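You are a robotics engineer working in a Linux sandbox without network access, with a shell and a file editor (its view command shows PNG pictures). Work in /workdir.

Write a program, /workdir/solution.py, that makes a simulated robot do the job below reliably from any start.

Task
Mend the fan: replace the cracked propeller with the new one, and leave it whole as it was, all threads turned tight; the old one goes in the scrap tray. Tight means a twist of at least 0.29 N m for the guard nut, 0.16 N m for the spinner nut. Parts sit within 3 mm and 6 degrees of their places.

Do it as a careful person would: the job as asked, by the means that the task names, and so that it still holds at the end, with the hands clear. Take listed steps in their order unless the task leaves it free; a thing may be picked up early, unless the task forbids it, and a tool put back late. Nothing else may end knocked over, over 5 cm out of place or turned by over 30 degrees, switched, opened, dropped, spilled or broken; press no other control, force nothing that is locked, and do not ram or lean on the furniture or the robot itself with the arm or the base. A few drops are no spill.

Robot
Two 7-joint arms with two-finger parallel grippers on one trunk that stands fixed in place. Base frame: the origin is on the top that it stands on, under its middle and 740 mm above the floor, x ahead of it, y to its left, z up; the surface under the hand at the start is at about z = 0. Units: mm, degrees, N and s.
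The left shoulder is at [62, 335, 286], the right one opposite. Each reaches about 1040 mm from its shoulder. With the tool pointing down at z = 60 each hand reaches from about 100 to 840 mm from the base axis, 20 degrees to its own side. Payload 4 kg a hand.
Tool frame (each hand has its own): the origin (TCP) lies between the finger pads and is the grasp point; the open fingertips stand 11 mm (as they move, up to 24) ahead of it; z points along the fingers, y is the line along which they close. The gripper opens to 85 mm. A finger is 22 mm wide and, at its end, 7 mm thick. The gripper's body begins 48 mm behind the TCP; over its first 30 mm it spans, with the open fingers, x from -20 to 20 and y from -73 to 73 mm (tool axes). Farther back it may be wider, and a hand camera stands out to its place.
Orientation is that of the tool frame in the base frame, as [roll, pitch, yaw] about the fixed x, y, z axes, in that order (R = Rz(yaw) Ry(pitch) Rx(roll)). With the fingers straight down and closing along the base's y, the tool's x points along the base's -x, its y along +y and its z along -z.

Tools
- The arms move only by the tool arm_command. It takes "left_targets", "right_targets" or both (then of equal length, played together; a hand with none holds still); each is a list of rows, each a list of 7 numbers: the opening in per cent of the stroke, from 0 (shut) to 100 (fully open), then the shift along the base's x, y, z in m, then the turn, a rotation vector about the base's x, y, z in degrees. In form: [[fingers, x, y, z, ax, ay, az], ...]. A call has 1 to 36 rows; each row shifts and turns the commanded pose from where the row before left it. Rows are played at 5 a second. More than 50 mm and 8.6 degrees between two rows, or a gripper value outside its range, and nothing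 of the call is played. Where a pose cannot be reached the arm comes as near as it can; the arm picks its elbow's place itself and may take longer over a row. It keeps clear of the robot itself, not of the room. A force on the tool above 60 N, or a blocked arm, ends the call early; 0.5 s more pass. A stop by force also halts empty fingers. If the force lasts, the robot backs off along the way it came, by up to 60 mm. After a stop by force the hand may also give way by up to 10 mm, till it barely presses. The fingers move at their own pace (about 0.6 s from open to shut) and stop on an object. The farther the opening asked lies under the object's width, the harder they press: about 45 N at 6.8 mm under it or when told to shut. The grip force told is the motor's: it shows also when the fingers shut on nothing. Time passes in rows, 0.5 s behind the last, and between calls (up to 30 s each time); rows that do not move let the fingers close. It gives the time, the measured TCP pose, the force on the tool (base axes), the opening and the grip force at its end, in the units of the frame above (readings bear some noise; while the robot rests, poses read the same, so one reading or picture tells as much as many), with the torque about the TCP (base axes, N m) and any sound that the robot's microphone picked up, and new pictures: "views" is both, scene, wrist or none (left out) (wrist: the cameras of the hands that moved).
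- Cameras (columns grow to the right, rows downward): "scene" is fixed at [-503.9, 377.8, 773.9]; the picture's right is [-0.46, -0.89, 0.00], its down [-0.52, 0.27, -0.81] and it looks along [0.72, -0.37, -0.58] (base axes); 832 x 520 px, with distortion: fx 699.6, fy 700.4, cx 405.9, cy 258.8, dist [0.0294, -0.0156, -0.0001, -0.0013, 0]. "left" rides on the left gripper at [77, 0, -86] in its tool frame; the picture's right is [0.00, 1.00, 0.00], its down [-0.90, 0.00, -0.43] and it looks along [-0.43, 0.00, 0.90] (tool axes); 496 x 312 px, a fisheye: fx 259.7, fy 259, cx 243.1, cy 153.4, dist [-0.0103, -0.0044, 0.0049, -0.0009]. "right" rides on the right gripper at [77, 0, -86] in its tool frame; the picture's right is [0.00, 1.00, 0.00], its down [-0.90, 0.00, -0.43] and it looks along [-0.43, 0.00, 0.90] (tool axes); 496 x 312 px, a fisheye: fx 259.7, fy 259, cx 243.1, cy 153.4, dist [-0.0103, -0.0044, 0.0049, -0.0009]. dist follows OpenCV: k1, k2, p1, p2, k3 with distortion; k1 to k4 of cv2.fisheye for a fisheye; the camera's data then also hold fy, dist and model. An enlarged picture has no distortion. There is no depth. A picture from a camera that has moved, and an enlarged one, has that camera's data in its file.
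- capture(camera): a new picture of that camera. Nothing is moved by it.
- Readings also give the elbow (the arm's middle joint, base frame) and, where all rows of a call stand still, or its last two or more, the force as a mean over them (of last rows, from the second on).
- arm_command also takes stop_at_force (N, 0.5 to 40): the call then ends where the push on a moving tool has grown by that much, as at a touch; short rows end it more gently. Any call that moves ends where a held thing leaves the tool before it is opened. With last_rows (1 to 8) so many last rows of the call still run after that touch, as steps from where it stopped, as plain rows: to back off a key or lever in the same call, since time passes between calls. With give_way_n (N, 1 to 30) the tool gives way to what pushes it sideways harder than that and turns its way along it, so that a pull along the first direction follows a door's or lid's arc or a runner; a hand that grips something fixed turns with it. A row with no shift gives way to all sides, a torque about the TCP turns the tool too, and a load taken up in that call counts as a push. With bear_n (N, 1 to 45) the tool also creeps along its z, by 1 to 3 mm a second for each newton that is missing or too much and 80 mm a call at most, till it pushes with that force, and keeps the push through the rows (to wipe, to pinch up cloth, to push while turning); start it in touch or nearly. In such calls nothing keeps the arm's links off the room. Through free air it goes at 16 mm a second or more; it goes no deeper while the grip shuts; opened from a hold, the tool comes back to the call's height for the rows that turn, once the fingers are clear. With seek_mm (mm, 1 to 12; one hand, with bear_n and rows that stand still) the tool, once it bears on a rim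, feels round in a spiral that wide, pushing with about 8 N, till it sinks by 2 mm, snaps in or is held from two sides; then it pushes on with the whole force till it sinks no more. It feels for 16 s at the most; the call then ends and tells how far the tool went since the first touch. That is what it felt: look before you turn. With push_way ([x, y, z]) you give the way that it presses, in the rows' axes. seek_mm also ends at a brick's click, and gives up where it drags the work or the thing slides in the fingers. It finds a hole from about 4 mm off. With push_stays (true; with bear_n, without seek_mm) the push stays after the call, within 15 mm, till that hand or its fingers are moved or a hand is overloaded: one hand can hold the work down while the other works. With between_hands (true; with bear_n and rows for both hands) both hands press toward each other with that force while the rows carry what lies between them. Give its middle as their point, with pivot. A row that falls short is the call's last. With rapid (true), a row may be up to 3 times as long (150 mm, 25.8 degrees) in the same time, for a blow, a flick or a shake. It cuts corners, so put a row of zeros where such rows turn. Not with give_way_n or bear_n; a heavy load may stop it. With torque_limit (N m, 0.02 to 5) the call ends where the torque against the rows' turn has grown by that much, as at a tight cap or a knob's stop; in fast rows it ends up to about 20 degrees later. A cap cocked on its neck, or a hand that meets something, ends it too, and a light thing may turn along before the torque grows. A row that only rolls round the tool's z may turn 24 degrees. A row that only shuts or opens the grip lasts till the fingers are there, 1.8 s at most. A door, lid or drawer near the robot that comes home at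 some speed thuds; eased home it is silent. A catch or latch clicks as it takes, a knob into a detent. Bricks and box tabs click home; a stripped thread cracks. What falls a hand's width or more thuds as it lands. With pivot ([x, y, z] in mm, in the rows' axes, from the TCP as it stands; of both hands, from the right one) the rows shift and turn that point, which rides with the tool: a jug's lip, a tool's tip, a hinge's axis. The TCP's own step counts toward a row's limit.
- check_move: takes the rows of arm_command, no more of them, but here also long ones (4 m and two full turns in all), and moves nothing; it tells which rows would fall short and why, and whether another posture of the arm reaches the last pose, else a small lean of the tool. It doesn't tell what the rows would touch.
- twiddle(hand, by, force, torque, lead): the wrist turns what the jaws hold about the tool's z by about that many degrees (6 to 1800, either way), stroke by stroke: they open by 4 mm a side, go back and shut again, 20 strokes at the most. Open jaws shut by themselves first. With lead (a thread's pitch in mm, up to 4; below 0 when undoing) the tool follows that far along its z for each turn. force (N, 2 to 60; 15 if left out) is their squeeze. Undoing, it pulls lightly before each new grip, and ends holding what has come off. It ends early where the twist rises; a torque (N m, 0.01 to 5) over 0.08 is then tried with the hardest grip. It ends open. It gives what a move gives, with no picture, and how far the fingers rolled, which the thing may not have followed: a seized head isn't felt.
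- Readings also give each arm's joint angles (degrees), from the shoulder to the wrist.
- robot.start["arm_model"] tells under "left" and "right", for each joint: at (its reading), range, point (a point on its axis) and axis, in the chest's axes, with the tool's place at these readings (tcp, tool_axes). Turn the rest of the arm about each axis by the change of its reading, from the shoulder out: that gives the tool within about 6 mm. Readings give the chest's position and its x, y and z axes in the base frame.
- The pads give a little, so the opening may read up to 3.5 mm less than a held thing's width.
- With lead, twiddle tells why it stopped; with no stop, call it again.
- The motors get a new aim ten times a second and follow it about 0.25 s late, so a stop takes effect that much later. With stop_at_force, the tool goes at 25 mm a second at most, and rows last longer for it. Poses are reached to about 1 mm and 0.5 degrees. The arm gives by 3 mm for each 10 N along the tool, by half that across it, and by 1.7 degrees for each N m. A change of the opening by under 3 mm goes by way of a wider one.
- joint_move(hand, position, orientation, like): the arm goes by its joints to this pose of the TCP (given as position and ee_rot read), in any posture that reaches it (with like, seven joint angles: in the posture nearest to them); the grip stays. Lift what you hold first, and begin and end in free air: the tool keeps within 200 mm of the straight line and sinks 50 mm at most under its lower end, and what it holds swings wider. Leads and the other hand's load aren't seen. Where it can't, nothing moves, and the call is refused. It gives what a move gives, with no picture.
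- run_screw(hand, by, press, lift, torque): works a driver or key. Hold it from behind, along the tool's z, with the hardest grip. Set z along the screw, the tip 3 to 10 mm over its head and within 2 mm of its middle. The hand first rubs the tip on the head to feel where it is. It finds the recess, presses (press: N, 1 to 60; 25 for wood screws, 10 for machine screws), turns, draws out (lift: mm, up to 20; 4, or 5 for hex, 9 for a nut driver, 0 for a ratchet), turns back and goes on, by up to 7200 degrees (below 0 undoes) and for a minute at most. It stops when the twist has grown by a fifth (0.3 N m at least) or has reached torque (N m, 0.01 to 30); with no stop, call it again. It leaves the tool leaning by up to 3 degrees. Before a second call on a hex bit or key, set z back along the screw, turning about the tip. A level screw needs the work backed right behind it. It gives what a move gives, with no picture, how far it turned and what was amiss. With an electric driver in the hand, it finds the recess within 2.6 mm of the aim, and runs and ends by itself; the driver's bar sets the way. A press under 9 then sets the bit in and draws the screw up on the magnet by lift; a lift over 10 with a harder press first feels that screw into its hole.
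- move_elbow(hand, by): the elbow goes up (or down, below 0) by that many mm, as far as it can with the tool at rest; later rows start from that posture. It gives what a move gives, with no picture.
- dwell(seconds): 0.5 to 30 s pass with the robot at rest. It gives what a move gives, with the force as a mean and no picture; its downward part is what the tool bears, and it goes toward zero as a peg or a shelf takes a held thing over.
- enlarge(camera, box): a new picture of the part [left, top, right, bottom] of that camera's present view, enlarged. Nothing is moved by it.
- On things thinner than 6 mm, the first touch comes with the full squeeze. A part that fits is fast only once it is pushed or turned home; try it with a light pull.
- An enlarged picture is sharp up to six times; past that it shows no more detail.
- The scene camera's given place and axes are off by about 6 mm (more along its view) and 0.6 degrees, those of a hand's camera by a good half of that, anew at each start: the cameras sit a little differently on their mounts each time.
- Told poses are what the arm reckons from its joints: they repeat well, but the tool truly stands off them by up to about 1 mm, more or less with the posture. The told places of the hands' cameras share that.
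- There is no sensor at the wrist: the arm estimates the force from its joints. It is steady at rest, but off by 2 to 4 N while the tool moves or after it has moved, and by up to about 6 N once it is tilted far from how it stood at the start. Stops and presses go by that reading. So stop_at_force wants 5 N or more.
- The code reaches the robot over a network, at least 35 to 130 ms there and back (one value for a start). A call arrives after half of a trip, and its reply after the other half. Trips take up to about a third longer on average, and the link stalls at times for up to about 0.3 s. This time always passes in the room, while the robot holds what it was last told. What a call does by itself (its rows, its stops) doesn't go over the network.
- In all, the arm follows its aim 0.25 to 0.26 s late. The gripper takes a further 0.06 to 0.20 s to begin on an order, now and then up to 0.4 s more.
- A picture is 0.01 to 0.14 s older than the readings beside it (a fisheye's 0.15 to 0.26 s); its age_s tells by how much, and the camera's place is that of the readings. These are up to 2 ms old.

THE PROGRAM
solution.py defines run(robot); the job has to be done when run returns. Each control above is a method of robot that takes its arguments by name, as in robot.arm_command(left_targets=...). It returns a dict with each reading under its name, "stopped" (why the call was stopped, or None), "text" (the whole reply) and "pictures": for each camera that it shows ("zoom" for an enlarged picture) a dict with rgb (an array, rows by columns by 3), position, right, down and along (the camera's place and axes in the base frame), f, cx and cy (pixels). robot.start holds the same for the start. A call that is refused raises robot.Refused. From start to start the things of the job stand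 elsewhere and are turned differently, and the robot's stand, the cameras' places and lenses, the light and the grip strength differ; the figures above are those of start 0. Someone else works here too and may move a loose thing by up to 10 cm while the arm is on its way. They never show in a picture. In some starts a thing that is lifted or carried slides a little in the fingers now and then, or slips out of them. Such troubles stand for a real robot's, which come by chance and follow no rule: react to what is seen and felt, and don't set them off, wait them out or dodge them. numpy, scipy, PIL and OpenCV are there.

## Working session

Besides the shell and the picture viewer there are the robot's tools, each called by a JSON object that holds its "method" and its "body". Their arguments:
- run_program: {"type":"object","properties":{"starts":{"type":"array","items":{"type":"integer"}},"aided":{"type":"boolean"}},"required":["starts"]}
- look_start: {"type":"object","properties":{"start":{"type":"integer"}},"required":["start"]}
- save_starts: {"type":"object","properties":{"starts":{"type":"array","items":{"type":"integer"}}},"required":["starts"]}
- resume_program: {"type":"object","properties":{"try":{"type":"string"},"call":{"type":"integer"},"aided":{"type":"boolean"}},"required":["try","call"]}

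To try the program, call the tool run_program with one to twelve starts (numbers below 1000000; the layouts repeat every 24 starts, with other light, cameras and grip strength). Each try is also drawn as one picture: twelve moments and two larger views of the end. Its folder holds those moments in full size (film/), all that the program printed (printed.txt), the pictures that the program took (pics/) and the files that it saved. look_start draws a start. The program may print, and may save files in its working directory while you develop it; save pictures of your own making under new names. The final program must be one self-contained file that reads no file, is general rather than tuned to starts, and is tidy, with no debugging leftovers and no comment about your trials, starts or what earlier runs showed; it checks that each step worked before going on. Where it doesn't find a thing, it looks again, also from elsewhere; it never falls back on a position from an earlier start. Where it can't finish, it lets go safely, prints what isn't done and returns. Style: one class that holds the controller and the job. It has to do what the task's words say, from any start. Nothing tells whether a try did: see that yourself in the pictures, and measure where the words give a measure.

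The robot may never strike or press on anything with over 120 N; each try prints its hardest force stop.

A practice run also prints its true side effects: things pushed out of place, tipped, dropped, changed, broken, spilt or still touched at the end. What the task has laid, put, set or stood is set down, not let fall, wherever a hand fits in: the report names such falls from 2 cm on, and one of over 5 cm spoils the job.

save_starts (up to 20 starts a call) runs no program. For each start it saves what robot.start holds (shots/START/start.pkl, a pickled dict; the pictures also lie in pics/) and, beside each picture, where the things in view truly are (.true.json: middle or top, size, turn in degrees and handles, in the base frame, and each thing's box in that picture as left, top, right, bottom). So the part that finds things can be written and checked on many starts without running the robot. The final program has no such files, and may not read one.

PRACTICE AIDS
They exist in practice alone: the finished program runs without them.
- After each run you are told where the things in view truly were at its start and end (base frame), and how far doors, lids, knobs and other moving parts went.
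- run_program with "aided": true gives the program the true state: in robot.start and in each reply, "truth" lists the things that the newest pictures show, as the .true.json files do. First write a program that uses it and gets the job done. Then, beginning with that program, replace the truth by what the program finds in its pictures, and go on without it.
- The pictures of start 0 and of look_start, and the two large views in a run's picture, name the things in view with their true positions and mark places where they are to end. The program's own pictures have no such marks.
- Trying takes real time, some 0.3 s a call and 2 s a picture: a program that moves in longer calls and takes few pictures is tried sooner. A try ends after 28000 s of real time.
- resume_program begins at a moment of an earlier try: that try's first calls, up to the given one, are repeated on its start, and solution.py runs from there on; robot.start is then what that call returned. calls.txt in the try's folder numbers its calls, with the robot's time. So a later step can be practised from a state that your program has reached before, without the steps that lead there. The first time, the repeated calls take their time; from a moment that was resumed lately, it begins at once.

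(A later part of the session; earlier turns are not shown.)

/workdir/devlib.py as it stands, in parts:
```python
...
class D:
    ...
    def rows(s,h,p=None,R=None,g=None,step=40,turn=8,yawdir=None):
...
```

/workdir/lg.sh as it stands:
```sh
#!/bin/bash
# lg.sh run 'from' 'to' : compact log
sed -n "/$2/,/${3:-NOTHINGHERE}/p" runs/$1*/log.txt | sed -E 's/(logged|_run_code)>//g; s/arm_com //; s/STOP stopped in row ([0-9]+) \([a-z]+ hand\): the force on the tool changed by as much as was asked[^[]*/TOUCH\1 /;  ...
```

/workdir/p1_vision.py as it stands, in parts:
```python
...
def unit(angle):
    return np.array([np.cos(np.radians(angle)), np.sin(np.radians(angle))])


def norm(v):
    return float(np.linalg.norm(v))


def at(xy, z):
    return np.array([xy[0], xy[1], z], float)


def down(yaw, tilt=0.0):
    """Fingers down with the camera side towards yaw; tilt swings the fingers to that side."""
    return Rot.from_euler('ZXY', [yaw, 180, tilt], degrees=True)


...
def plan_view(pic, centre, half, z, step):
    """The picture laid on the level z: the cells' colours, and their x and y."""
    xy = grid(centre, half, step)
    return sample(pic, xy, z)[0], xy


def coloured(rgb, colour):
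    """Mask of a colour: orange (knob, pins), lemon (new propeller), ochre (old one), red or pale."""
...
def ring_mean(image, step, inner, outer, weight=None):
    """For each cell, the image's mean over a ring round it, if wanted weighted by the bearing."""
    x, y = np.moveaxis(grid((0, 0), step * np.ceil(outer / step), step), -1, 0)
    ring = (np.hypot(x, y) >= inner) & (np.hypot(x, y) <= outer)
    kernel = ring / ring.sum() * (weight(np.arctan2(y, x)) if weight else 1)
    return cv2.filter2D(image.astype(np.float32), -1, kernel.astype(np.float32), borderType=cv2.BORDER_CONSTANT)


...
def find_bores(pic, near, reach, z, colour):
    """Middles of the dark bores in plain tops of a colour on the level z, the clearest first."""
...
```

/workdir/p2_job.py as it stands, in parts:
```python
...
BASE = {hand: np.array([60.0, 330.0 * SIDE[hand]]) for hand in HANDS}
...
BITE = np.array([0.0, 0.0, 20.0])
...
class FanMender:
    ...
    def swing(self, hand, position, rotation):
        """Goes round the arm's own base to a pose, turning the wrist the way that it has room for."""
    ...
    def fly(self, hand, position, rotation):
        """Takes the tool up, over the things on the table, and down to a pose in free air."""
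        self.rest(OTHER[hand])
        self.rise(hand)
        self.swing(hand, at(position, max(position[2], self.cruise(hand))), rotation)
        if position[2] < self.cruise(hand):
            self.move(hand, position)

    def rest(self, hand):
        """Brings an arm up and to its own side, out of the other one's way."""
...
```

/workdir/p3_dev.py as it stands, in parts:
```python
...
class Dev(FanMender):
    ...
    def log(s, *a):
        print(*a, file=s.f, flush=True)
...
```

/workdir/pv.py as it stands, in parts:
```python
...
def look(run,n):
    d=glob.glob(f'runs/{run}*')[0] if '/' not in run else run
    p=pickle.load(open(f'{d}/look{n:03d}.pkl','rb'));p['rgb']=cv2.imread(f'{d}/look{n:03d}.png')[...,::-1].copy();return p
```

{"method": "run_program", "body": {"starts": [27,28,30,45], "aided": true}}

```text
start 27: the program ran to its end; ended at 1279 s after 480 calls; force stops 0; side effects: none; picture: runs/020_start27/film.png
truly, at the start (base frame, mm): lower wire guard middle [160.0, 50.0, 90.0], turned -90.0 degrees; new propeller middle [26.0, -172.0, 13.0], turned 55.0 degrees; domed wire guard middle [160.0, 50.0, 137.0], turned -90.0 degrees; guard nut middle [160.0, 50.0, 79.0], turned -90.0 degrees; spinner nut middle [160.0, 50.0, 135.0], turned -90.0 degrees; rim pin middle [232.0, -22.0, 111.0], turned -90.0 degrees; rim pin middle [232.0, 122.0, 111.0], turned -90.0 degrees; rim pin middle [88.0, 122.0, 111.0], turned -90.0 degrees; rim pin middle [88.0, -22.0, 111.0], turned -90.0 degrees; cracked propeller middle [157.0, 45.0, 107.0], turned -90.0 degrees; scrap top [338.0, -136.0, 4.0], turned -60.0 degrees; leaflet middle [442.0, 373.0, 133.0], turned -101.0 degrees; scrap tray middle [338.0, -136.0, 15.0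], turned -60.0 degrees
truly, at the end (base frame, mm): lower wire guard middle [160.0, 50.0, 90.0], turned -90.0 degrees; new propeller middle [159.0, 56.0, 107.0], turned 132.0 degrees; domed wire guard middle [160.0, 50.0, 137.0], turned -90.0 degrees; guard nut middle [160.0, 50.0, 79.0], turned -104.0 degrees; spinner nut middle [160.0, 50.0, 135.0], turned 86.0 degrees; rim pin middle [383.0, -400.0, 14.0], turned 8.0 degrees; rim pin middle [232.0, 122.0, 111.0], turned -116.0 degrees; rim pin middle [88.0, 122.0, 111.0], turned -117.0 degrees; rim pin middle [88.0, -22.0, 111.0], turned -90.0 degrees; cracked propeller middle [332.0, -136.0, 17.0], turned -129.0 degrees; scrap top [338.0, -136.0, 4.0], turned -60.0 degrees; leaflet middle [442.0, 373.0, 133.0], turned -101.0 degrees
push pin 4 in: the pin 4 does not go into its place
push pin 4 in: the left hand cannot reach pin 4
push pin 4 in: the left hand cannot reach pin 4
push pin 4 in: the left hand cannot reach pin 4
Not done: push pin 4 in
calls 480 pics 37 t 1279.1

start 28: the program ran to its end; ended at 659 s after 234 calls; force stops 0; side effects: none; picture: runs/020_start28/film.png
truly, at the start (base frame, mm): lower wire guard middle [160.0, 50.0, 90.0], turned -90.0 degrees; new propeller middle [50.0, -190.0, 13.0], turned 102.0 degrees; domed wire guard middle [160.0, 50.0, 137.0], turned -90.0 degrees; guard nut middle [160.0, 50.0, 79.0], turned -90.0 degrees; spinner nut middle [160.0, 50.0, 135.0], turned -90.0 degrees; rim pin middle [232.0, -22.0, 111.0], turned -90.0 degrees; rim pin middle [232.0, 122.0, 111.0], turned -90.0 degrees; rim pin middle [88.0, 122.0, 111.0], turned -90.0 degrees; rim pin middle [88.0, -22.0, 111.0], turned -90.0 degrees; cracked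 propeller middle [157.0, 45.0, 107.0], turned -90.0 degrees; scrap top [287.0, -172.0, 4.0], turned -61.0 degrees; leaflet middle [492.0, 298.0, 133.0], turned -92.0 degrees; scrap tray middle [287.0, -172.0, 15.0], turned -61.0 degrees
truly, at the end (base frame, mm): lower wire guard middle [160.0, 50.0, 90.0], turned -90.0 degrees; new propeller middle [50.0, -190.0, 13.0], turned 102.0 degrees; thrust washer middle [490.0, -104.0, 3.0], turned -161.0 degrees; domed wire guard middle [321.0, -475.0, 33.0], turned 166.0 degrees; guard nut middle [160.0, 50.0, 79.0], turned -112.0 degrees; spinner nut middle [505.0, -195.0, 9.0], turned 68.0 degrees; rim pin middle [171.0, 588.0, 8.0], turned -19.0 degrees; rim pin middle [61.0, 614.0, 8.0], turned 0.0 degrees; rim pin middle [266.0, 518.0, 8.0], turned -48.0 degrees; rim pin middle [324.0, 620.0, 8.0], turned -42.0 degrees; cracked propeller middle [283.0, -175.0, 17.0], turned -130.0 degrees; scrap top [287.0, -172.0, 4.0], turned -61.0 degrees; leaflet middle [492.0, 298.0, 133.0], turned -92.0 degrees
fit the new propeller: the left arm did not get through
fit the new propeller: the left arm did not get through
fit the new propeller: the left arm did not get through
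fit the new propeller: the left arm did not get through
Not done: fit the new propeller; fit the washer; screw the spinner nut on; fit the dome; push pin 1 in; push pin 2 in; push pin 3 in; push pin 4 in
calls 234 pics 18 t 658.9

start 30: the program ran to its end; ended at 139 s after 73 calls; force stops 0; side effects: none; picture: runs/020_start30/film.png
truly, at the start (base frame, mm): lower wire guard middle [160.0, -150.0, 90.0], turned -90.0 degrees; new propeller middle [51.0, -520.0, 13.0], turned 23.0 degrees; domed wire guard middle [160.0, -150.0, 137.0], turned -90.0 degrees; guard nut middle [160.0, -150.0, 79.0], turned -90.0 degrees; spinner nut middle [160.0, -150.0, 135.0], turned -90.0 degrees; rim pin middle [232.0, -222.0, 111.0], turned -90.0 degrees; rim pin middle [232.0, -78.0, 111.0], turned -90.0 degrees; rim pin middle [88.0, -78.0, 111.0], turned -90.0 degrees; rim pin middle [88.0, -222.0, 111.0], turned -90.0 degrees; cracked propeller middle [157.0, -155.0, 107.0], turned -90.0 degrees; scrap top [344.0, -422.0, 4.0], turned -63.0 degrees; scrap tray middle [344.0, -422.0, 15.0], turned -63.0 degrees; leaflet middle [428.0, -18.0, 133.0], turned -102.0 degrees; torch middle [530.0, -650.0, 22.0], turned -65.0 degrees
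truly, at the end (base frame, mm): lower wire guard middle [160.0, -150.0, 90.0], turned -90.0 degrees; new propeller middle [51.0, -520.0, 13.0], turned 23.0 degrees; domed wire guard middle [160.0, -150.0, 137.0], turned -90.0 degrees; guard nut middle [160.0, -150.0, 79.0], turned -90.0 degrees; spinner nut middle [160.0, -150.0, 135.0], turned -90.0 degrees; rim pin middle [232.0, -222.0, 111.0], turned -90.0 degrees; rim pin middle [232.0, -78.0, 111.0], turned -90.0 degrees; rim pin middle [210.0, -627.0, 8.0], turned -154.0 degrees; rim pin middle [88.0, -222.0, 111.0], turned -90.0 degrees; cracked propeller middle [157.0, -155.0, 107.0], turned -90.0 degrees; scrap top [344.0, -422.0, 4.0], turned -63.0 degrees; scrap tray middle [344.0, -422.0, 15.0], turned -63.0 degrees
pull pin 2: the left arm did not get through
pull pin 2: the left arm did not get through
pull pin 2: the left arm did not get through
pull pin 2: the left arm did not get through
Not done: pull pin 2; pull pin 3; pull pin 4; lift the dome off; unscrew the spinner nut; take the washer off; put the cracked propeller in the tray; tighten the guard nut; fit the new propeller; fit the washer; screw the spinner nut on; fit the dome; push pin 1 in; push pin 2 in; push pin 3 in; push pin 4 in
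calls 73 pics 12 t 139.0

start 45: the program ran to its end; ended at 1299 s after 478 calls; force stops 0; side effects: none; picture: runs/020_start45/film.png
truly, at the start (base frame, mm): lower wire guard middle [190.0, -100.0, 90.0], turned 90.0 degrees; new propeller middle [367.0, -159.0, 13.0], turned -75.0 degrees; domed wire guard middle [190.0, -100.0, 137.0], turned 90.0 degrees; guard nut middle [190.0, -100.0, 79.0], turned 90.0 degrees; spinner nut middle [190.0, -100.0, 135.0], turned 90.0 degrees; rim pin middle [118.0, -28.0, 111.0], turned 90.0 degrees; rim pin middle [118.0, -172.0, 111.0], turned 90.0 degrees; rim pin middle [262.0, -172.0, 111.0], turned 90.0 degrees; rim pin middle [262.0, -28.0, 111.0], turned 90.0 degrees; cracked propeller middle [193.0, -95.0, 107.0], turned 90.0 degrees; scrap top [197.0, 125.0, 4.0], turned 67.0 degrees
truly, at the end (base frame, mm): lower wire guard middle [190.0, -100.0, 90.0], turned 90.0 degrees; new propeller middle [192.0, -106.0, 107.0], turned -45.0 degrees; thrust washer middle [190.0, -100.0, 123.0], turned 91.0 degrees; domed wire guard middle [190.0, -100.0, 137.0], turned 90.0 degrees; guard nut middle [190.0, -100.0, 79.0], turned 77.0 degrees; spinner nut middle [190.0, -100.0, 135.0], turned 90.0 degrees; rim pin middle [118.0, -28.0, 111.0], turned 116.0 degrees; rim pin middle [118.0, -172.0, 111.0], turned 90.0 degrees; rim pin middle [262.0, -172.0, 111.0], turned 121.0 degrees; rim pin middle [290.0, 465.0, 14.0], turned -60.0 degrees; cracked propeller middle [197.0, 131.0, 17.0], turned 101.0 degrees; scrap top [197.0, 125.0, 4.0], turned 67.0 degrees
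push pin 4 in: the pin 4 does not go into its place
push pin 4 in: the right hand cannot reach pin 4
push pin 4 in: the right hand cannot reach pin 4
push pin 4 in: the right hand cannot reach pin 4
Not done: push pin 4 in
calls 478 pics 38 t 1298.8
```

```bash
cd /workdir; ls runs | tail -5; W=260 ./lg.sh 020_start30 'pull pin 2' '!!!!!' | cut -c1-260; grep -m2 -A0 'STOP' runs/020_start30/log.txt | cut -c1-600; echo; W=260 ./lg.sh 020_start28 'fit the new prop' '!!!!!' | cut -c1-260
```

```text
019_start0
020_start27
020_start28
020_start30
020_start45
===== pull pin 2 wall 93777 t 109.7
58 t=111.8 r rise>move  p [198.3,-612.1,324.0] r [-179.9,0.1,-63.6] F [-1.1,1.3,-0.6] w 27.9 q [-11,0,54,104,0,77,1]  
59 t=113.8 r rest>swing  p [302.7,-469.7,431.5] r [179.9,0.1,-29.8] F [-0.8,1.3,-0.6] w 27.9 q [7,-6,32,89,3,97,-4]  
60 t=115.0 joint_m r pull_pin>fly>rest  p [302.5,-469.9,430.0] r [179.9,0.1,-29.8] F [0.0,1.8,-0.9] w 27.9 q [1,-6,27,89,3,96,-3]  
61 t=120.4 l pull_pin>fly>swing  p [86.7,-220.6,322.9] r [-179.9,-0.1,45.0] F [-0.2,0.5,0.2] w 27.9 q [76,36,-24,55,14,91,-141]  
62 t=121.6 l pull_pin>fly>move  p [87.8,-221.2,243.1] r [-179.9,0.0,45.0] F [-1.4,0.1,0.5] w 27.9 q [75,38,-23,67,14,78,-142]  ['left hand out of reach,approached as far as the arm can: row 3 (row 3: the arm would meet the other arm; short by 35.0 mm and 0.0 d
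!!!!! the left arm did not get through

===== fit the new propeller wall 94368 t 599.7
212 t=601.4 r rise>move  p [159.3,49.9,324.1] r [-179.9,0.1,54.7] F [-2.1,0.2,-0.5] w 70.8 q [45,15,-39,89,10,79,-30]  
213 t=605.0 r rest>swing  p [339.5,-329.5,430.2] r [-179.7,0.1,-0.1] F [-0.2,-0.6,-0.4] w 70.8 q [-4,-4,-3,88,0,96,1]  
214 t=611.6 l fly>swing  p [52.1,-193.7,322.8] r [-179.8,-0.1,-30.6] F [0.3,2.2,0.3] w 48.0 q [75,33,-31,62,16,88,-72]  
215 t=613.6 l fly>move  p [52.5,-193.5,95.2] r [-179.9,0.0,-30.6] F [1.3,0.5,-1.0] w 48.0 q [75,45,-27,86,23,54,-78]  
216 enlarge left look>look pic 17
217 t=615.8 l rise>move  p [52.7,-193.2,323.6] r [-179.9,-0.1,-30.6] F [-0.7,0.3,0.4] w 48.0 q [75,33,-31,62,16,88,-72]  
218 t=622.4 l rest>swing  p [301.9,470.4,429.9] r [179.8,-0.2,30.2] F [-0.3,0.6,-0.5] w 48.0 q [-17,-5,12,89,1,96,-1]  
219 t=625.8 r fly>swing  p [47.4,-130.9,340.3] r [-179.9,-6.0,93.4] F [-0.1,-0.4,-2.2] w 85.1 q [34,-27,-31,115,-17,83,33]  
220 capture right look>look pic 18
221 t=629.5 r rest>swing  p [339.7,-330.3,430.4] r [-179.8,-0.2,-0.3] F [-0.5,-0.6,-0.3] w 85.1 q [-5,-4,-4,88,0,96,1]  
222 t=636.1 l fly>swing  p [47.7,-194.0,322.9] r [-179.8,-0.1,-31.1] F [1.8,0.7,-2.1] w 48.0 q [75,33,-32,62,17,89,-72]  
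223 t=637.7 l fly>move  p [47.6,-193.4,168.8] r [-179.8,-0.1,-31.0] F [1.6,-1.6,-1.5] w 48.0 q [75,39,-29,81,20,64,-76]  ['left hand out of reach,approached as far as the arm can: row 5 (row 5: the arm would meet the other arm; short by 36.0 mm and 0.0 degrees
!!!!! the left arm did not get through
```

```bash
cd /workdir && T=1 W=230 ./lg.sh 020_start27 'push pin 4' '!!!!!' | tail -32
```

```text
444 t=1193.5 r push_pin>move  p [379.8,-33.0,418.9] r [-135.1,-0.2,0.1] F [1.4,-1.5,-0.3] w 28.3 q [12,3,-2,99,-46,71,0]  
445 enlarge right push_pin>look>look pic 36
      * new pro [159,56,107] 132 t0 | thrust  [160,50,123] -91 t0 | domed w [160,50,137] -90 t0 | spinner [160,50,135] 86 t0 | rim pin [382,-12,362] 145 t43 | rim pin [232,122,111] -116 t2 | rim pin [88,122,111] -117 t1 | rim pin 
446 t=1195.0 r push_pin>move  p [380.0,-68.8,383.2] r [-135.1,-0.2,0.0] F [2.3,-0.6,-1.1] w 28.3 q [8,4,1,106,-48,71,9]  
447 enlarge right push_pin>look>look pic 37
      * new pro [159,56,107] 132 t0 | domed w [160,50,137] -90 t0 | spinner [160,50,135] 86 t0 | rim pin [382,-12,362] 145 t43 | rim pin [232,122,111] -116 t2 | rim pin [88,122,111] -117 t1 | rim pin [88,-22,111] -90 t1 | cracked 
448 t=1196.2 r push_pin>move  p [382.5,-45.2,396.3] r [-135.1,-0.2,0.1] F [2.3,-1.1,-0.5] w 28.3 q [10,4,-1,103,-47,70,4]  
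449 t=1197.7 r push_pin>move  p [382.0,-31.3,382.3] r [-135.1,-0.2,0.1] F [1.5,-1.1,-1.3] w 28.3 q [12,5,-2,104,-48,67,5]  
450 t=1199.1 r close_on>grip  p [382.0,-31.5,382.3] r [-135.1,-0.2,0.0] F [1.5,-1.5,-0.8] w 15.6 q [12,5,-2,104,-48,67,5]  
   load pin 4 [ 0.17 -0.   39.81] foot [382.27  -3.2  354.3 ]
451 t=1200.5 l push_pin>let_go>grip  p [381.2,11.9,361.9] r [180.0,-44.9,-90.4] F [1.2,1.5,2.1] w 27.9 q [7,7,-11,106,-48,61,95]  
452 t=1202.0 l push_pin>let_go>move  p [381.6,42.9,394.8] r [180.0,-44.9,-90.4] F [0.8,0.0,0.5] w 27.9 q [4,4,-9,103,-47,70,94]  
453 t=1207.0 l rest>swing  p [301.6,469.6,434.0] r [-180.0,-0.1,29.9] F [2.2,-1.3,1.7] w 27.9 q [-24,-5,6,88,0,97,0]  
454 t=1212.4 r fly>swing  p [232.3,-22.1,329.8] r [180.0,0.0,135.3] F [1.4,0.5,1.1] w 15.6 q [35,8,-29,95,4,78,70]  
455 t=1214.1 r fly>move  p [231.7,-22.2,173.7] r [180.0,0.0,135.3] F [0.8,-0.8,-0.3] w 15.6 q [40,18,-26,114,10,50,64]  
456 t=1215.1 r push_pin>fit>move  p [232.0,-21.7,158.6] r [180.0,0.0,135.3] F [1.6,-0.1,-0.1] w 15.6 q [41,20,-25,116,11,47,63]  
457 t=1217.0 r lower>move {'saf': 16} p [231.4,-22.1,139.4] r [-179.7,0.2,135.3] F [1.9,-1.7,1.3] w 15.6 q [42,22,-24,117,13,44,61] TOUCH6 ['heard: snap']
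458 t=1218.2 r lower>move {'saf': 16} p [231.4,-22.0,139.4] r [-179.8,0.2,135.3] F [0.3,-3.9,12.8] w 15.6 q [42,22,-24,117,13,44,61]  
459 t=1235.1 r push_pin>fit {'bear_n': 20,'seek_mm': 6} p [230.6,-20.9,139.1] r [180.0,0.0,135.1] F [1.1,-1.7,5.2] w 15.6 q [41,22,-25,117,14,43,60]  ['the right tool went since the first touch: [-0.9,1.1,-0.1]']
460 t=1236.3 r lower>move {'saf': 16} p [230.6,-21.0,139.0] r [-180.0,-0.1,135.2] F [-1.6,-2.9,17.0] w 15.6 q [41,22,-25,118,14,43,60]  
461 t=1237.3 r push_pin>fit>move  p [231.8,-22.5,157.3] r [-179.8,0.0,135.2] F [1.4,-1.1,-0.9] w 15.6 q [40,20,-26,116,12,47,62]  ['heard: pop']
462 t=1238.4 r settle>move  p [232.0,-22.4,158.2] r [-179.9,0.0,135.1] F [1.5,-1.0,-0.4] w 15.6 q [40,20,-26,116,12,47,62]  
463 t=1239.9 r lower>move {'saf': 16} p [231.6,-22.3,149.5] r [-179.8,0.0,135.1] F [2.1,-1.8,1.8] w 15.6 q [40,21,-26,116,13,45,61] TOUCH5 
464 t=1241.2 r lower>move {'saf': 16} p [231.7,-21.8,149.4] r [-179.8,0.0,135.1] F [1.1,-2.4,3.3] w 15.6 q [40,21,-26,116,13,45,61] TOUCH3 
465 t=1247.0 r push_pin>fit {'bear_n': 20,'seek_mm': 6} p [230.2,-19.8,138.9] r [-179.8,-0.1,135.1] F [0.5,-1.7,2.4] w 15.6 q [41,22,-26,117,14,44,60] STOP stopped in row 2 (right hand): it sank and bears again,or is held from two
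466 t=1248.2 r lower>move {'saf': 16} p [230.2,-19.8,138.9] r [-179.8,0.0,135.1] F [-0.6,-4.3,14.1] w 15.6 q [41,22,-26,117,14,44,60]  
467 t=1249.2 r push_pin>fit>move  p [231.8,-22.0,158.7] r [-179.8,0.0,135.1] F [0.6,-1.9,-0.7] w 15.2 q [40,20,-27,116,12,47,62]  ['heard: pop']
468 t=1250.8 r lower>move {'saf': 16} p [231.3,-22.1,149.1] r [-179.8,0.1,135.1] F [0.5,-1.3,1.2] w 15.6 q [40,21,-27,116,13,45,61] TOUCH5 
469 t=1252.1 r lower>move {'saf': 16} p [231.4,-21.7,149.0] r [-179.8,0.0,135.1] F [0.4,-1.1,1.7] w 15.6 q [40,21,-27,116,13,45,60] TOUCH3 
470 t=1257.7 r push_pin>fit {'bear_n': 20,'seek_mm': 6} p [228.9,-19.6,141.7] r [179.5,-0.4,135.1] F [-0.2,-0.9,2.6] w 15.6 q [40,22,-27,118,14,43,60] STOP stopped in row 2 (right hand): it sank and bears again,or is held from two
471 t=1259.0 r lower>move {'saf': 16} p [229.0,-19.6,141.4] r [179.5,-0.4,135.1] F [0.8,-1.2,1.3] w 15.6 q [40,22,-27,118,14,43,60] TOUCH3 
!!!!! the pin 4 does not go into its place
```

```bash
cd /workdir && cat pv.py mont.py; python3 mont.py a.png 3 500 runs/020_start28/look017.png runs/020_start27/look017.png runs/020_start45/look018.png; grep -n 'pic 1[6-9]' runs/020_start27/log.txt runs/020_start45/log.txt | cut -c1-150; grep -h 'out of reach' runs/020_start30/log.txt | head -2 | cut -c200-900
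```

```text
import pickle,cv2,numpy as np,sys
exec(open('p1_vision.py').read())
np.set_printoptions(precision=2,suppress=True,linewidth=200)
S=(27,28,30,33,34,37,40,43,45,46)
def load(s):
    d=pickle.load(open(f'runs/015_start{s}/data.pkl','rb'))
    for c,p in d['start'].items(): d['start_'+c]=p
    G={c:white_balance(p['rgb']) for c,p in d['start'].items()}
    for k in d:
        if k not in('start','truth'): d[k]['gains']=G[[c for c in G if c in k][0]]
    return d
import glob
def look(run,n):
    d=glob.glob(f'runs/{run}*')[0] if '/' not in run else run
    p=pickle.load(open(f'{d}/look{n:03d}.pkl','rb'));p['rgb']=cv2.imread(f'{d}/look{n:03d}.png')[...,::-1].copy();return p
import sys,cv2,numpy as np
def mont(files,out,cols=2,w=None):
    ims=[cv2.imread(f) if isinstance(f,str) else f for f in files]
    w=w or max(i.shape[1] for i in ims)
    ims=[cv2.resize(i,(w,int(i.shape[0]*w/i.shape[1])),interpolation=cv2.INTER_AREA if i.shape[1]>w else cv2.INTER_CUBIC) for i in ims]
    for i,f in zip(ims,files):
        if isinstance(f,str): cv2.putText(i,f.split('/')[-1][:-4],(4,14),0,.45,(255,0,255),1)
    h=max(i.shape[0] for i in ims)
    ims=[np.pad(i,((0,h-i.shape[0]),(0,0),(0,0))) for i in ims]
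    while len(ims)%cols: ims.append(np.zeros_like(ims[0]))
    cv2.imwrite(out,np.vstack([np.hstack(ims[k:k+cols]) for k in range(0,len(ims),cols)]))
if __name__=='__main__':
    mont(sys.argv[4:],sys.argv[1],int(sys.argv[2]),int(sys.argv[3]) or None)
runs/020_start27/log.txt:235:195 capture right scrap_propeller>search>look>look pic 16
runs/020_start27/log.txt:269:224 enlarge left pick_up>find_closely>look>look pic 17
runs/020_start27/log.txt:272:226 enlarge left pick_up>find_closely>look>look pic 18
runs/020_start27/log.txt:298:249 enlarge right pick_up>find_closely>look>look pic 19
runs/020_start45/log.txt:246:206 capture left scrap_propeller>search>look>look pic 16
runs/020_start45/log.txt:278:233 enlarge right pick_up>find_closely>look>look pic 17
runs/020_start45/log.txt:302:254 enlarge left pick_up>find_closely>look>look pic 18
runs/020_start45/log.txt:320:269 enlarge left pick_up>find_closely>look>look pic 19
s the arm can: row 3 (row 3: the arm would meet the other arm; short by 35.0 mm and 0.0 degrees)']
as the arm can: row 3 (row 3: the arm would meet the other arm; short by 34.0 mm and 0.0 degrees)']
```

View /workdir/v/a.png

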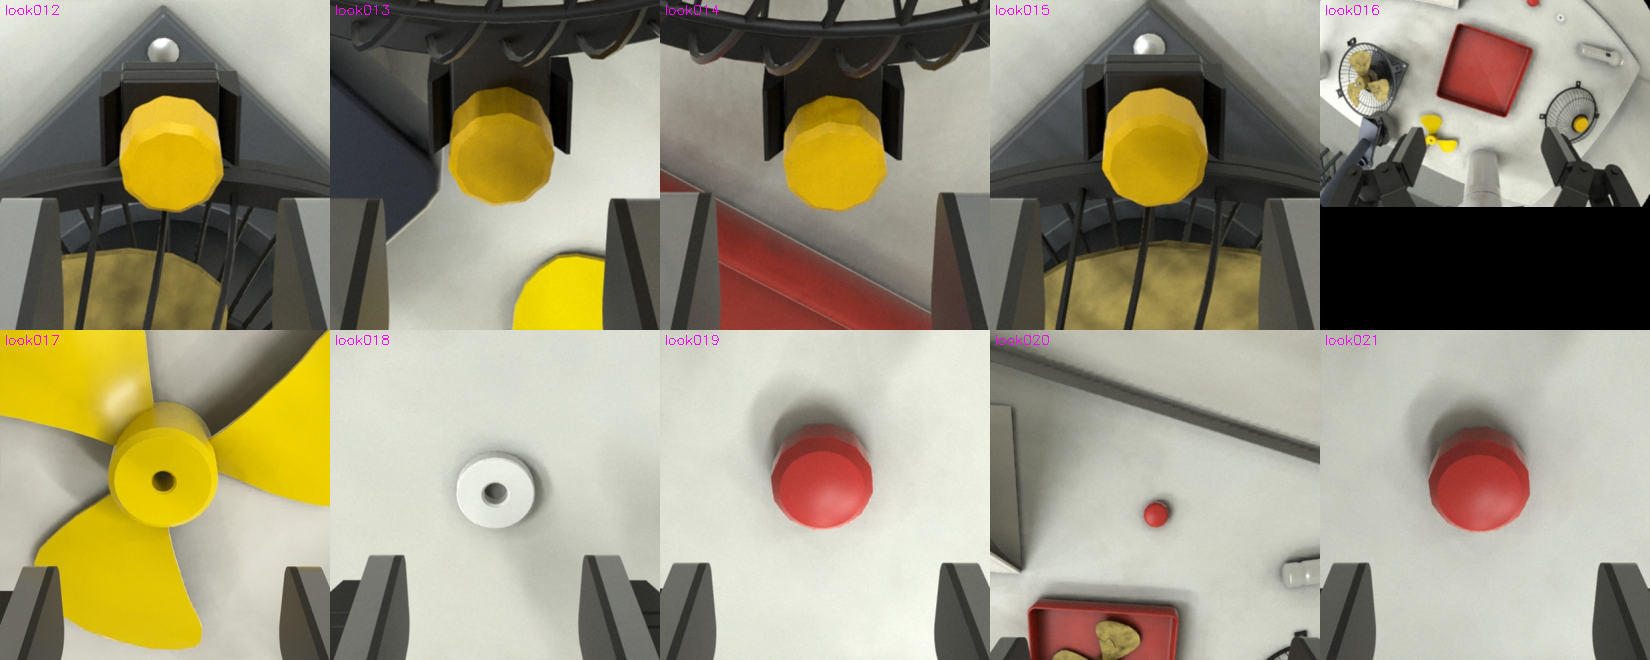

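```bash
cd /workdir && mv a.png v/b.png
```

```text
(no output)
```

View /workdir/v/b.png

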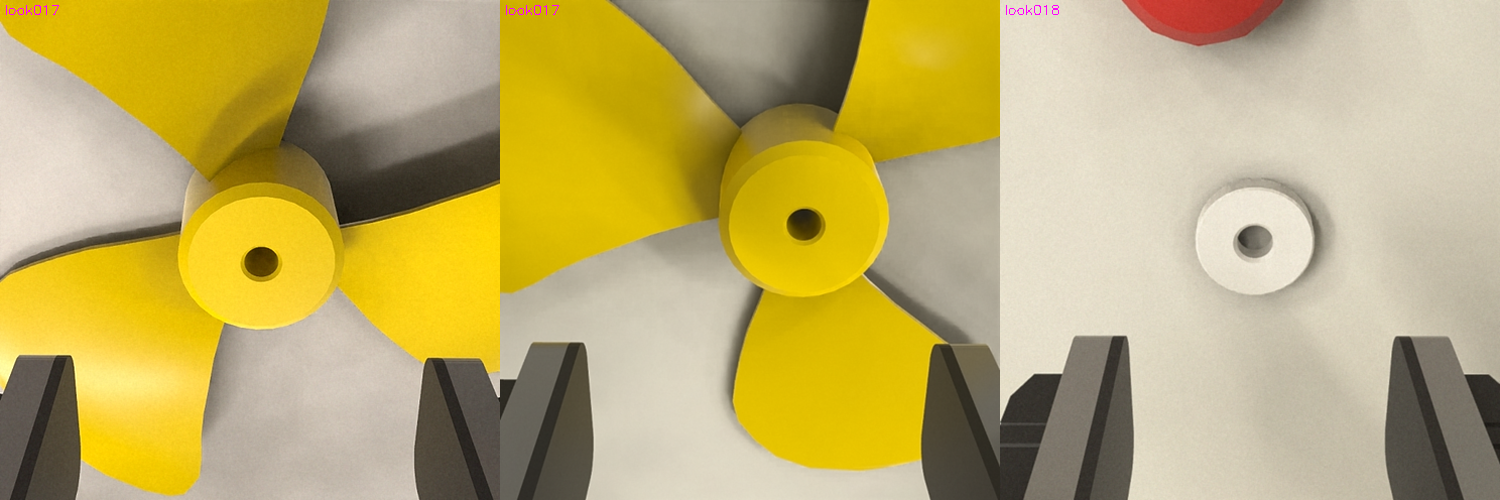

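```bash
cd /workdir && cat > t8.py <<'E'
from pv import *
for run,n in (('020_start28',17),('020_start27',17),('020_start27',18),('020_start45',17),('016_start0',17)):
    p=look(run,n); xy=p['point'][:2]
    print(run,p['gains'],xy,find_bores(p,xy,30,26,'lemon'))
    rgb,g=plan_view(p,xy,40,26,0.5)
    light=np.log(rgb.mean(2)+10)
    sc=ring_mean(light,.5,5,9)-ring_mean(light,.5,0,3.5)
    i=np.unravel_index(sc.argmax(),sc.shape); c=g[i]
    m=(np.linalg.norm(g-c,axis=2)>5)&(np.linalg.norm(g-c,axis=2)<9)
    r,gg,b=rgb[m].mean(0); print('  ',c,sc.max(),r,gg,b,60*(gg-b)/(r-b),(r-b)/r,coloured(rgb,'lemon')[m].mean())
E
python3 t8.py
```

```text
020_start28 [0.94 1.   1.07] [  52. -194.] []
   [  47. -195.] 1.0107884 236.44418 211.04982 41.6884 52.17655 0.82368606 0.7659883720930233
020_start27 [0.94 0.98 1.09] [  32. -176.] [array([  20.98, -173.06])]
   [  21.  -173.5] 0.8743944 205.57188 180.95279 0.29598925 52.804096 0.9985602 1.0
020_start27 [0.94 0.98 1.09] [  20.98 -173.06] [array([  21.1 , -173.03])]
   [  20.98 -173.06] 0.8773482 189.78212 167.02861 0.26976547 52.796192 0.9985786 1.0
020_start45 [0.93 0.98 1.11] [ 368. -154.] [array([ 368.24, -156.34])]
   [ 368.5 -156.5] 0.8572211 214.2629 190.03616 0.44000018 53.20183 0.99794644 1.0
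016_start0 [0.97 0.98 1.05] [  62. -156.] [array([  60.1 , -159.05])]
   [  60.  -159.5] 0.85042095 216.43816 191.79794 0.40377936 53.15659 0.99813443 1.0
```

```bash
cd /workdir && cat > x1.py <<'E'

import re
def run(robot):
    d = Dev(robot)
    d.fan = np.array([160., -150.])
    d.rest('right')
    d.gap['left'] = 28
    d.fly('left', at((160, -130), 330), down(0))
    def check(poses):
        rows, (p, r) = [], d.aim['left']
        for q, s in poses:
            rows.append([28 / .85, *((q - p) / 1000).tolist(), *(s * r.inv()).as_rotvec(degrees=True).tolist()]); p, r = q, s
        return robot.check_move(left_targets=rows)
    r = check([(at((88, -222), 330), down(45)), (at((88, -222), 137), down(45))]); d.log(r.keys(), r['text'])
    r = check([(at((120, -122), 330), down(45)), (at((120, -122), 137), down(45))]); d.log(r.keys(), r['text'])
    def short(r):
        m = re.findall(r'row (\d+)[^;]*?: ([^;]*); short by ([\d.]+)', r['text'])
        return ' '.join(f'r{a}:{b[-9:]}:{c}' for a, b, c in m[:1]) or ('ok' if 'short' not in r['text'] else r['text'][:200])
    for bearing, radius, z in ((-30, 280, 430), (-45, 520, 400), (-80, 450, 400), (-10, 560, 400)):
        d.swing('right', at(BASE['right'] + radius * unit(bearing), z), down(bearing))
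        d.log('RIGHT', d.readings['right_joint angles'], d.readings['right_elbow'])
        for yaw in (45, -135, 0, -45, -90):
            out = []
            for tilt in (-20, -10, 0, 10, 20):
                R = down(yaw, tilt); P = at((88, -222), 117) - R.apply(BITE)
                out.append(short(check([(at((160, -130), 330), down(yaw / 2)), (at(P, 330), R), (P, R)])))
            d.log('yaw', yaw, out)
        for zz in (20, 137, 250):
            out = []
            for yaw in (76, 31, -14, -59, -104):
                R = down(yaw); a = BASE['right'] + 250 * unit(76); b = BASE['right'] + 50 * unit(76)
                out.append(short(check([(at(a, 330), R), (at(a, zz), R), (at(b, zz), R)])))
            d.log('z', zz, out)
E
(cat p1_vision.py p2_job.py p3_dev.py x1.py; echo "RESUME, COUNT = '', 99") > solution.py
```

```text
(no output)
```

{"method": "run_program", "body": {"starts": [30], "aided": true}}

```text
start 30: the program crashed; ended at 30 s after 129 calls; force stops 1, the hardest at 61 N; side effects: none; picture: runs/021_start30/film.png
truly, at the start (base frame, mm): lower wire guard middle [160.0, -150.0, 90.0], turned -90.0 degrees; new propeller middle [51.0, -520.0, 13.0], turned 23.0 degrees; domed wire guard middle [160.0, -150.0, 137.0], turned -90.0 degrees; guard nut middle [160.0, -150.0, 79.0], turned -90.0 degrees; spinner nut middle [160.0, -150.0, 135.0], turned -90.0 degrees; rim pin middle [232.0, -222.0, 111.0], turned -90.0 degrees; rim pin middle [232.0, -78.0, 111.0], turned -90.0 degrees; rim pin middle [88.0, -78.0, 111.0], turned -90.0 degrees; rim pin middle [88.0, -222.0, 111.0], turned -90.0 degrees; cracked propeller middle [157.0, -155.0, 107.0], turned -90.0 degrees; scrap top [344.0, -422.0, 4.0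], turned -63.0 degrees; scrap tray middle [344.0, -422.0, 15.0], turned -63.0 degrees; leaflet middle [428.0, -18.0, 133.0], turned -102.0 degrees; torch middle [530.0, -650.0, 22.0], turned -65.0 degrees
truly, at the end (base frame, mm): lower wire guard middle [160.0, -150.0, 90.0], turned -90.0 degrees; new propeller middle [51.0, -520.0, 13.0], turned 23.0 degrees; domed wire guard middle [160.0, -150.0, 137.0], turned -90.0 degrees; guard nut middle [160.0, -150.0, 79.0], turned -90.0 degrees; rim pin middle [232.0, -222.0, 111.0], turned -90.0 degrees; rim pin middle [232.0, -78.0, 111.0], turned -90.0 degrees; rim pin middle [88.0, -78.0, 111.0], turned -90.0 degrees; rim pin middle [88.0, -222.0, 111.0], turned -90.0 degrees; cracked propeller middle [157.0, -155.0, 107.0], turned -90.0 degrees; scrap top [344.0, -422.0, 4.0], turned -63.0 degrees; leaflet middle [428.0, -18.0, 133.0], turned -102.0 degrees; torch middle [530.0, -650.0, 22.0], turned -65.0 degrees
Traceback (most recent call last):
  File "solution.py", line 1184, in run
    d.swing('right', at(BASE['right'] + radius * unit(bearing), z), down(bearing))
    ~~~~~~~^^^^^^^^^^^^^^^^^^^^^^^^^^^^^^^^^^^^^^^^^^^^^^^^^^^^^^^^^^^^^^^^^^^^^^^
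  File "solution.py", line 507, in swing
    self.follow(hand, poses)
    ~~~~~~~~~~~^^^^^^^^^^^^^
  File "solution.py", line 459, in follow
    raise RuntimeError(f'the {hand} arm did not get through')
RuntimeError: the right arm did not get through
```

```bash
cd /workdir && cut -c1-420 runs/021*/log.txt
```

```text
1 t=4.8 arm_com r _run_module_as_main>_run_code>rest>swing  p [301.9, -470.1, 431.4] r [-179.8, 0.0, -30.3] F [-0.5, 1.9, 0.9] w 85.3 q [2, -6, 28, 89, 3, 96, -4]  
2 t=5.6 joint_m r _run_module_as_main>_run_code>rest  p [301.8, -470.2, 429.8] r [-179.8, 0.0, -29.8] F [-1.4, 1.2, 1.0] w 85.3 q [2, -6, 28, 89, 3, 96, -3]  
3 t=11.0 arm_com l _run_module_as_main>_run_code>fly>swing  p [159.8, -129.8, 329.7] r [179.9, 0.0, 0.2] F [0.6, -1.0, 0.3] w 27.5 q [96, 23, 30, 76, -11, 84, -68]  
dict_keys(['stopped', 'text', 'left hand would fall short', 'truth', 'pictures']) left hand would fall short: row 2 (row 2: the arm would meet the other arm; short by 107.0 mm and 0.0 degrees; no clear posture reaches the last pose from here; it does with the tool turned by [0.0, -15.0, 0.0] degrees about the base axes)
dict_keys(['stopped', 'text', 'every row is in reach', 'truth', 'pictures']) every row is in reach
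4 t=12.1 arm_com r _run_module_as_main>_run_code>swing  p [303.0, -469.7, 430.2] r [179.8, -0.3, -30.3] F [-1.6, 1.5, 0.5] w 85.3 q [2, -6, 28, 89, 3, 96, -4]  
RIGHT [2.0, -6.1, 27.7, 89.1, 3.1, 96.1, -4.4] [17.9, -338.0, 704.0]
yaw 45 ['ok', 'ok', 'r3:other arm:107.0', 'r3:other arm:142.0', 'r2:other arm:17.0']
yaw -135 ['r2:other arm:37.0', 'r2:other arm:23.0', 'r2:other arm:4.0', 'r3:other arm:101.0', 'r3:other arm:67.0']
yaw 0 ['ok', 'r3:other arm:143.0', 'r3:other arm:154.0', 'r3:other arm:162.0', "r3:ot's body:167.0"]
yaw -45 ['r3:other arm:171.0', 'r3:other arm:162.0', 'r3:other arm:148.0', 'r3:other arm:44.0', 'ok']
yaw -90 ['r2:other arm:33.0', 'r2:other arm:25.0', 'r2:other arm:6.0', 'r3:other arm:107.0', 'r3:other arm:73.0']
z 20 ['r3:other arm:66.0', 'r3:other arm:50.0', 'r3:other arm:69.0', "r3:ot's body:81.0", "r3:ot's body:100.0"]
z 137 ['r3:other arm:66.0', 'r3:other arm:58.0', 'r3:other arm:73.0', 'r3:other arm:94.0', 'r3:other arm:109.0']
z 250 ['r3:other arm:58.0', 'r3:other arm:54.0', 'r3:other arm:80.0', 'r3:other arm:60.0', 'r3:other arm:90.0']
5 t=17.4 arm_com r _run_module_as_main>_run_code>swing  p [428.0, -697.3, 399.5] r [179.9, 0.2, -45.0] F [-2.7, 1.8, -0.2] w 85.3 q [-28, 32, 38, 50, -20, 103, 12]  
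RIGHT [-28.2, 32.2, 38.3, 49.7, -19.7, 103.3, 12.2] [258.0, -444.1, 640.0]
yaw 45 ['ok', 'ok', 'r3:other arm:104.0', "r3:ot's body:124.0", "r3:ot's body:147.0"]
yaw -135 ['r3:other arm:147.0', 'r3:other arm:119.0', 'r3:other arm:112.0', 'r3:other arm:95.0', 'r3:other arm:47.0']
yaw 0 ['r3:other arm:132.0', 'r3:other arm:146.0', 'r3:other arm:154.0', 'r3:other arm:159.0', "r3:ot's body:161.0"]
yaw -45 ['r2:shoulder):7.0', 'r3:other arm:160.0', 'r3:other arm:140.0', 'r3:other arm:45.0', 'ok']
yaw -90 ['r2:shoulder):25.0', 'r3:other arm:145.0', 'r3:other arm:128.0', 'r3:other arm:109.0', 'r3:other arm:73.0']
z 20 ['r3:other arm:65.0', 'r3:other arm:50.0', 'r3:other arm:69.0', "r3:ot's body:81.0", "r3:ot's body:100.0"]
z 137 ['r3:other arm:66.0', 'r3:other arm:55.0', 'r3:other arm:73.0', 'r3:other arm:96.0', 'r3:other arm:109.0']
z 250 ['r3:other arm:58.0', 'r3:other arm:60.0', 'r3:other arm:79.0', 'r3:other arm:54.0', 'r3:other arm:90.0']
6 t=22.8 arm_com r _run_module_as_main>_run_code>swing  p [138.4, -772.5, 400.7] r [179.6, -0.2, -80.2] F [-0.8, 1.4, -1.6] w 85.3 q [-49, 22, 50, 68, -17, 97, 15]  
RIGHT [-49.3, 22.2, 50.0, 67.9, -16.7, 96.7, 14.8] [161.1, -459.1, 673.2]
yaw 45 ['ok', 'ok', 'r3:other arm:93.0', "r3:ot's body:118.0", "r3:ot's body:147.0"]
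yaw -135 ['r3:other arm:147.0', 'r3:other arm:109.0', 'r3:other arm:103.0', 'r3:other arm:85.0', 'ok']
yaw 0 ['r3:other arm:127.0', 'r3:other arm:142.0', 'r3:other arm:146.0', 'r3:other arm:150.0', "r3:ot's body:152.0"]
yaw -45 ['r3:other arm:167.0', 'r3:other arm:151.0', 'r3:other arm:121.0', 'r3:other arm:42.0', 'ok']
yaw -90 ['r2:shoulder):25.0', 'r3:other arm:146.0', 'r3:other arm:128.0', 'r3:other arm:106.0', 'r3:other arm:61.0']
z 20 ['r3:other arm:60.0', 'r3:other arm:60.0', "r3:ot's body:69.0", "r3:ot's body:81.0", "r3:ot's body:100.0"]
z 137 ['r3:other arm:65.0', 'r3:other arm:53.0', 'r3:other arm:73.0', 'r3:other arm:94.0', 'r3:other arm:108.0']
z 250 ['r3:other arm:54.0', 'r3:other arm:60.0', 'r3:other arm:76.0', 'r3:other arm:46.0', 'r3:other arm:88.0']
7 t=29.8 arm_com r _run_module_as_main>_run_code>swing  p [558.5, -532.6, 403.6] r [175.6, -4.4, -25.1] F [-2.3, -3.2, -0.5] w 85.3 q [-6, 30, 30, 50, -11, 97, 4] STOP stopped in row 19 (right hand): the force on the tool passed its limit at 61 N (the readings are from after the stop); the commanded pose is now the m 
```

```bash
cd /workdir && for r in 020_start27 020_start45; do echo $r; grep -E 'load pin|snap' runs/$r/log.txt | sed -E 's/(logged|_run_code)>//g' | awk '/load pin/{l=$0} /snap/{print l; print $0}' | sed -E 's/q \[.*//; s/arm_com . [a-z_>]+//' | cut -c1-170; grep -o 'new pro[^|]*' runs/$r/log.txt | uniq; grep -E 'seek_mm|twiddle' runs/$r/log.txt | sed -E 's/(logged|_run_code)>//g; s/ r \[.*w /  w /; s/q \[[^]]*\]//' | cut -c1-250 | grep -v "'lead': 1.0" ; done
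```

```text
020_start27
   load pin 1 [-0.32 -0.   40.41] foot [381.83  -2.98 354.07]
356 t=1038.7  {'stop_at_force': 16} p [231.4, 121.8, 138.9] r [-179.8, 0.0, 45.2] F [1.2, -2.7, 9.4] w 15.6 
   load pin 2 [-0.14 -0.   40.52] foot [381.36  -2.09 353.5 ]
389 t=1098.4  {'stop_at_force': 16} p [87.6, 121.7, 138.8] r [-179.9, 0.0, 135.1] F [1.6, -4.4, 9.4] w 15.6 
   load pin 3 [-0.44 -0.   40.19] foot [380.91  -2.22 352.84]
423 t=1157.1  {'stop_at_force': 16} p [86.8, -22.4, 138.4] r [-179.9, 0.0, 45.5] F [2.2, -0.4, 2.3] w 15.6 
   load pin 4 [ 0.17 -0.   39.81] foot [382.27  -3.2  354.3 ]
457 t=1217.0  {'stop_at_force': 16} p [231.4, -22.1, 139.4] r [-179.7, 0.2, 135.3] F [1.9, -1.7, 1.3] w 15.6 
   load pin 4 [ 0.17 -0.   39.81] foot [382.27  -3.2  354.3 ]
465 t=1247.0  {'bear_n': 20, 'seek_mm': 6} p [230.2, -19.8, 138.9] r [-179.8, -0.1, 135.1] F [0.5, -1.7, 2.4] w 15.6 
new pro [26, -172, 13] 55 t0 
new propeller wall 93702 t 50.0
new pro [26, -172, 13] 55 t0 
new propeller wall 94394 t 616.4
new pro [26, -172, 13] 55 t0 
new propeller [-0.23  0.   42.  ] foot [  21.1  -173.03    0.  ]
new pro [159, 56, 107] 132 t0 
162 t=379.3 twiddle r unscrew_spinner_nut>twiddle {'force': 30, 'by': -720, 'lead': -1.0} p [160.3, 50.4, 154.9]  w 43.2   ['fingers rolled: -720.0', 'strokes: 5']
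165 t=446.5 twiddle r unscrew_spinner_nut>twiddle {'force': 30, 'by': -720, 'lead': -1.0} p [160.1, 50.1, 156.0]  w 42.0   ['fingers rolled: -720.0', 'strokes: 5']
168 t=510.9 twiddle r unscrew_spinner_nut>twiddle {'force': 30, 'by': -720, 'lead': -1.0} p [160.0, 49.6, 163.6]  w 28.9  STOP it has come off its thread and is still held ['fingers rolled: -720.0', 'strokes: 5']
218 t=614.3 twiddle r tighten_guard_nut>tighten>twiddle {'force': 30, 'by': 360, 'lead': 1.5, 'torque': 0.37} p [160.2, 51.0, 97.7]  w 70.9  STOP the twist at the wrist rose to the torque asked for ['fingers rolled: 1.0', 'strokes: 2']
262 t=692.2 arm_com r fit_washer>slide_on>fit {'bear_n': 10, 'seek_mm': 6} p [159.3, 48.9, 144.2]  w the measured one ['the right tool went since the first touch: [-0.4, -3.1, -15.8]']
280 t=728.7 arm_com r screw_on_spinner_nut>slide_on>fit {'bear_n': 10, 'seek_mm': 6} p [159.4, 49.3, 158.6]  w the measured one ['the right tool went since the first touch: [-0.1, -1.3, -3.0]']
315 t=956.6 arm_com r fit_dome>fit {'bear_n': 10, 'seek_mm': 6} p [159.4, 47.8, 183.7]  w the measured one ['the right tool went since the first touch: [0.1, -2.7, -2.0]']
323 t=982.5 arm_com r fit_dome>fit {'bear_n': 10, 'seek_mm': 6} p [158.5, 44.9, 180.3]  w 40.8   ['the right tool went since the first touch: [-0.8, -4.5, -2.2]']
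459 t=1235.1 arm_com r push_pin>fit {'bear_n': 20, 'seek_mm': 6} p [230.6, -20.9, 139.1]  w 15.6   ['the right tool went since the first touch: [-0.9, 1.1, -0.1]']
465 t=1247.0 arm_com r push_pin>fit {'bear_n': 20, 'seek_mm': 6} p [230.2, -19.8, 138.9]  w the measured one ['the right tool went since the first touch: [-1.4, 1.9, -10.2]', 'heard: snap']
470 t=1257.7 arm_com r push_pin>fit {'bear_n': 20, 'seek_mm': 6} p [228.9, -19.6, 141.7]  w the measured one ['the right tool went since the first touch: [-2.3, 2.0, -7.3]']
020_start45
   load pin 1 [ 0.32 -0.   40.52] foot [381.07   3.12 353.38]
348 t=1016.6  {'stop_at_force': 16} p [116.9, -27.0, 139.4] r [179.9, -0.2, -45.2] F [3.0, 2.1, 12.9] w 15.5 
   load pin 2 [ 0.19  0.   39.79] foot [381.29   3.63 352.89]
381 t=1072.2  {'stop_at_force': 16} p [117.1, -173.1, 138.9] r [-180.0, -0.2, 44.9] F [2.6, 3.9, 10.9] w 15.5 
   load pin 3 [ 1.03  0.   40.08] foot [380.23   3.1  353.22]
421 t=1152.9  {'stop_at_force': 16} p [259.6, -169.4, 138.8] r [-179.9, -0.2, -45.3] F [-0.8, 1.9, 9.3] w 15.5 
   load pin 4 [ 1.1   0.   39.95] foot [380.44   3.01 353.8 ]
454 t=1213.6  {'stop_at_force': 16} p [263.2, -26.3, 139.9] r [-179.5, 0.0, -135.4] F [0.0, 0.7, 12.5] w 16.0 
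   load pin 4 [ 1.1   0.   39.95] foot [380.44   3.01 353.8 ]
460 t=1236.6  {'stop_at_force': 16} p [263.8, -26.7, 139.8] r [179.7, 0.1, -135.3] F [-1.0, 2.4, 12.6] w 15.5 
   load pin 4 [ 1.1   0.   39.95] foot [380.44   3.01 353.8 ]
466 t=1259.7  {'stop_at_force': 16} p [263.6, -26.7, 139.4] r [-180.0, 0.0, -135.2] F [0.3, 3.2, 14.3] w 15.5 
new pro [367, -159, 13] -75 t0 
new propeller wall 93704 t 52.5
new pro [367, -159, 13] -75 t0 
new propeller wall 94425 t 651.1
new pro [367, -159, 13] -75 t0 
new propeller [ 0.37  0.   42.  ] foot [ 368.24 -156.34    0.  ]
new pro [192, -106, 107] -45 t0 
171 t=401.8 twiddle l unscrew_spinner_nut>twiddle {'force': 30, 'by': -720, 'lead': -1.0} p [190.1, -100.2, 155.3]  w 43.3   ['fingers rolled: -720.0', 'strokes: 6']
174 t=468.0 twiddle l unscrew_spinner_nut>twiddle {'force': 30, 'by': -720, 'lead': -1.0} p [190.3, -101.0, 155.7]  w 42.0   ['fingers rolled: -720.0', 'strokes: 5']
177 t=533.6 twiddle l unscrew_spinner_nut>twiddle {'force': 30, 'by': -720, 'lead': -1.0} p [190.0, -99.6, 158.4]  w 42.0   ['fingers rolled: -720.0', 'strokes: 5']
180 t=549.9 twiddle l unscrew_spinner_nut>twiddle {'force': 30, 'by': -720, 'lead': -1.0} p [190.3, -100.0, 162.4]  w 28.8  STOP it has come off its thread and is still held ['fingers rolled: -190.0', 'strokes: 2']
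227 t=649.1 twiddle l tighten_guard_nut>tighten>twiddle {'force': 30, 'by': 360, 'lead': 1.5, 'torque': 0.37} p [190.4, -99.7, 98.0]  w 70.8  STOP the twist at the wrist rose to the torque asked for ['fingers rolled: 8.0', 'strokes: 2']
318 t=963.6 arm_com l fit_dome>fit {'bear_n': 10, 'seek_mm': 6} p [190.9, -102.3, 180.0]  w the measured one ['the left tool went since the first touch: [0.5, 2.1, -6.0]']
382 t=1089.0 arm_com l push_pin>fit {'bear_n': 20, 'seek_mm': 6} p [116.9, -171.8, 138.5]  w 15.5   ['the left tool went since the first touch: [-0.2, 1.0, -0.1]']
455 t=1230.5 arm_com l push_pin>fit {'bear_n': 20, 'seek_mm': 6} p [262.8, -26.7, 139.8]  w 15.5   ['the left tool went since the first touch: [-0.4, -0.4, -0.1]']
461 t=1253.4 arm_com l push_pin>fit {'bear_n': 20, 'seek_mm': 6} p [263.5, -27.1, 139.7]  w 15.5   ['the left tool went since the first touch: [-0.3, -0.4, -0.1]']
467 t=1276.5 arm_com l push_pin>fit {'bear_n': 20, 'seek_mm': 6} p [263.8, -26.0, 139.4]  w 15.5   ['the left tool went since the first touch: [0.2, 0.6, -0.1]']
```

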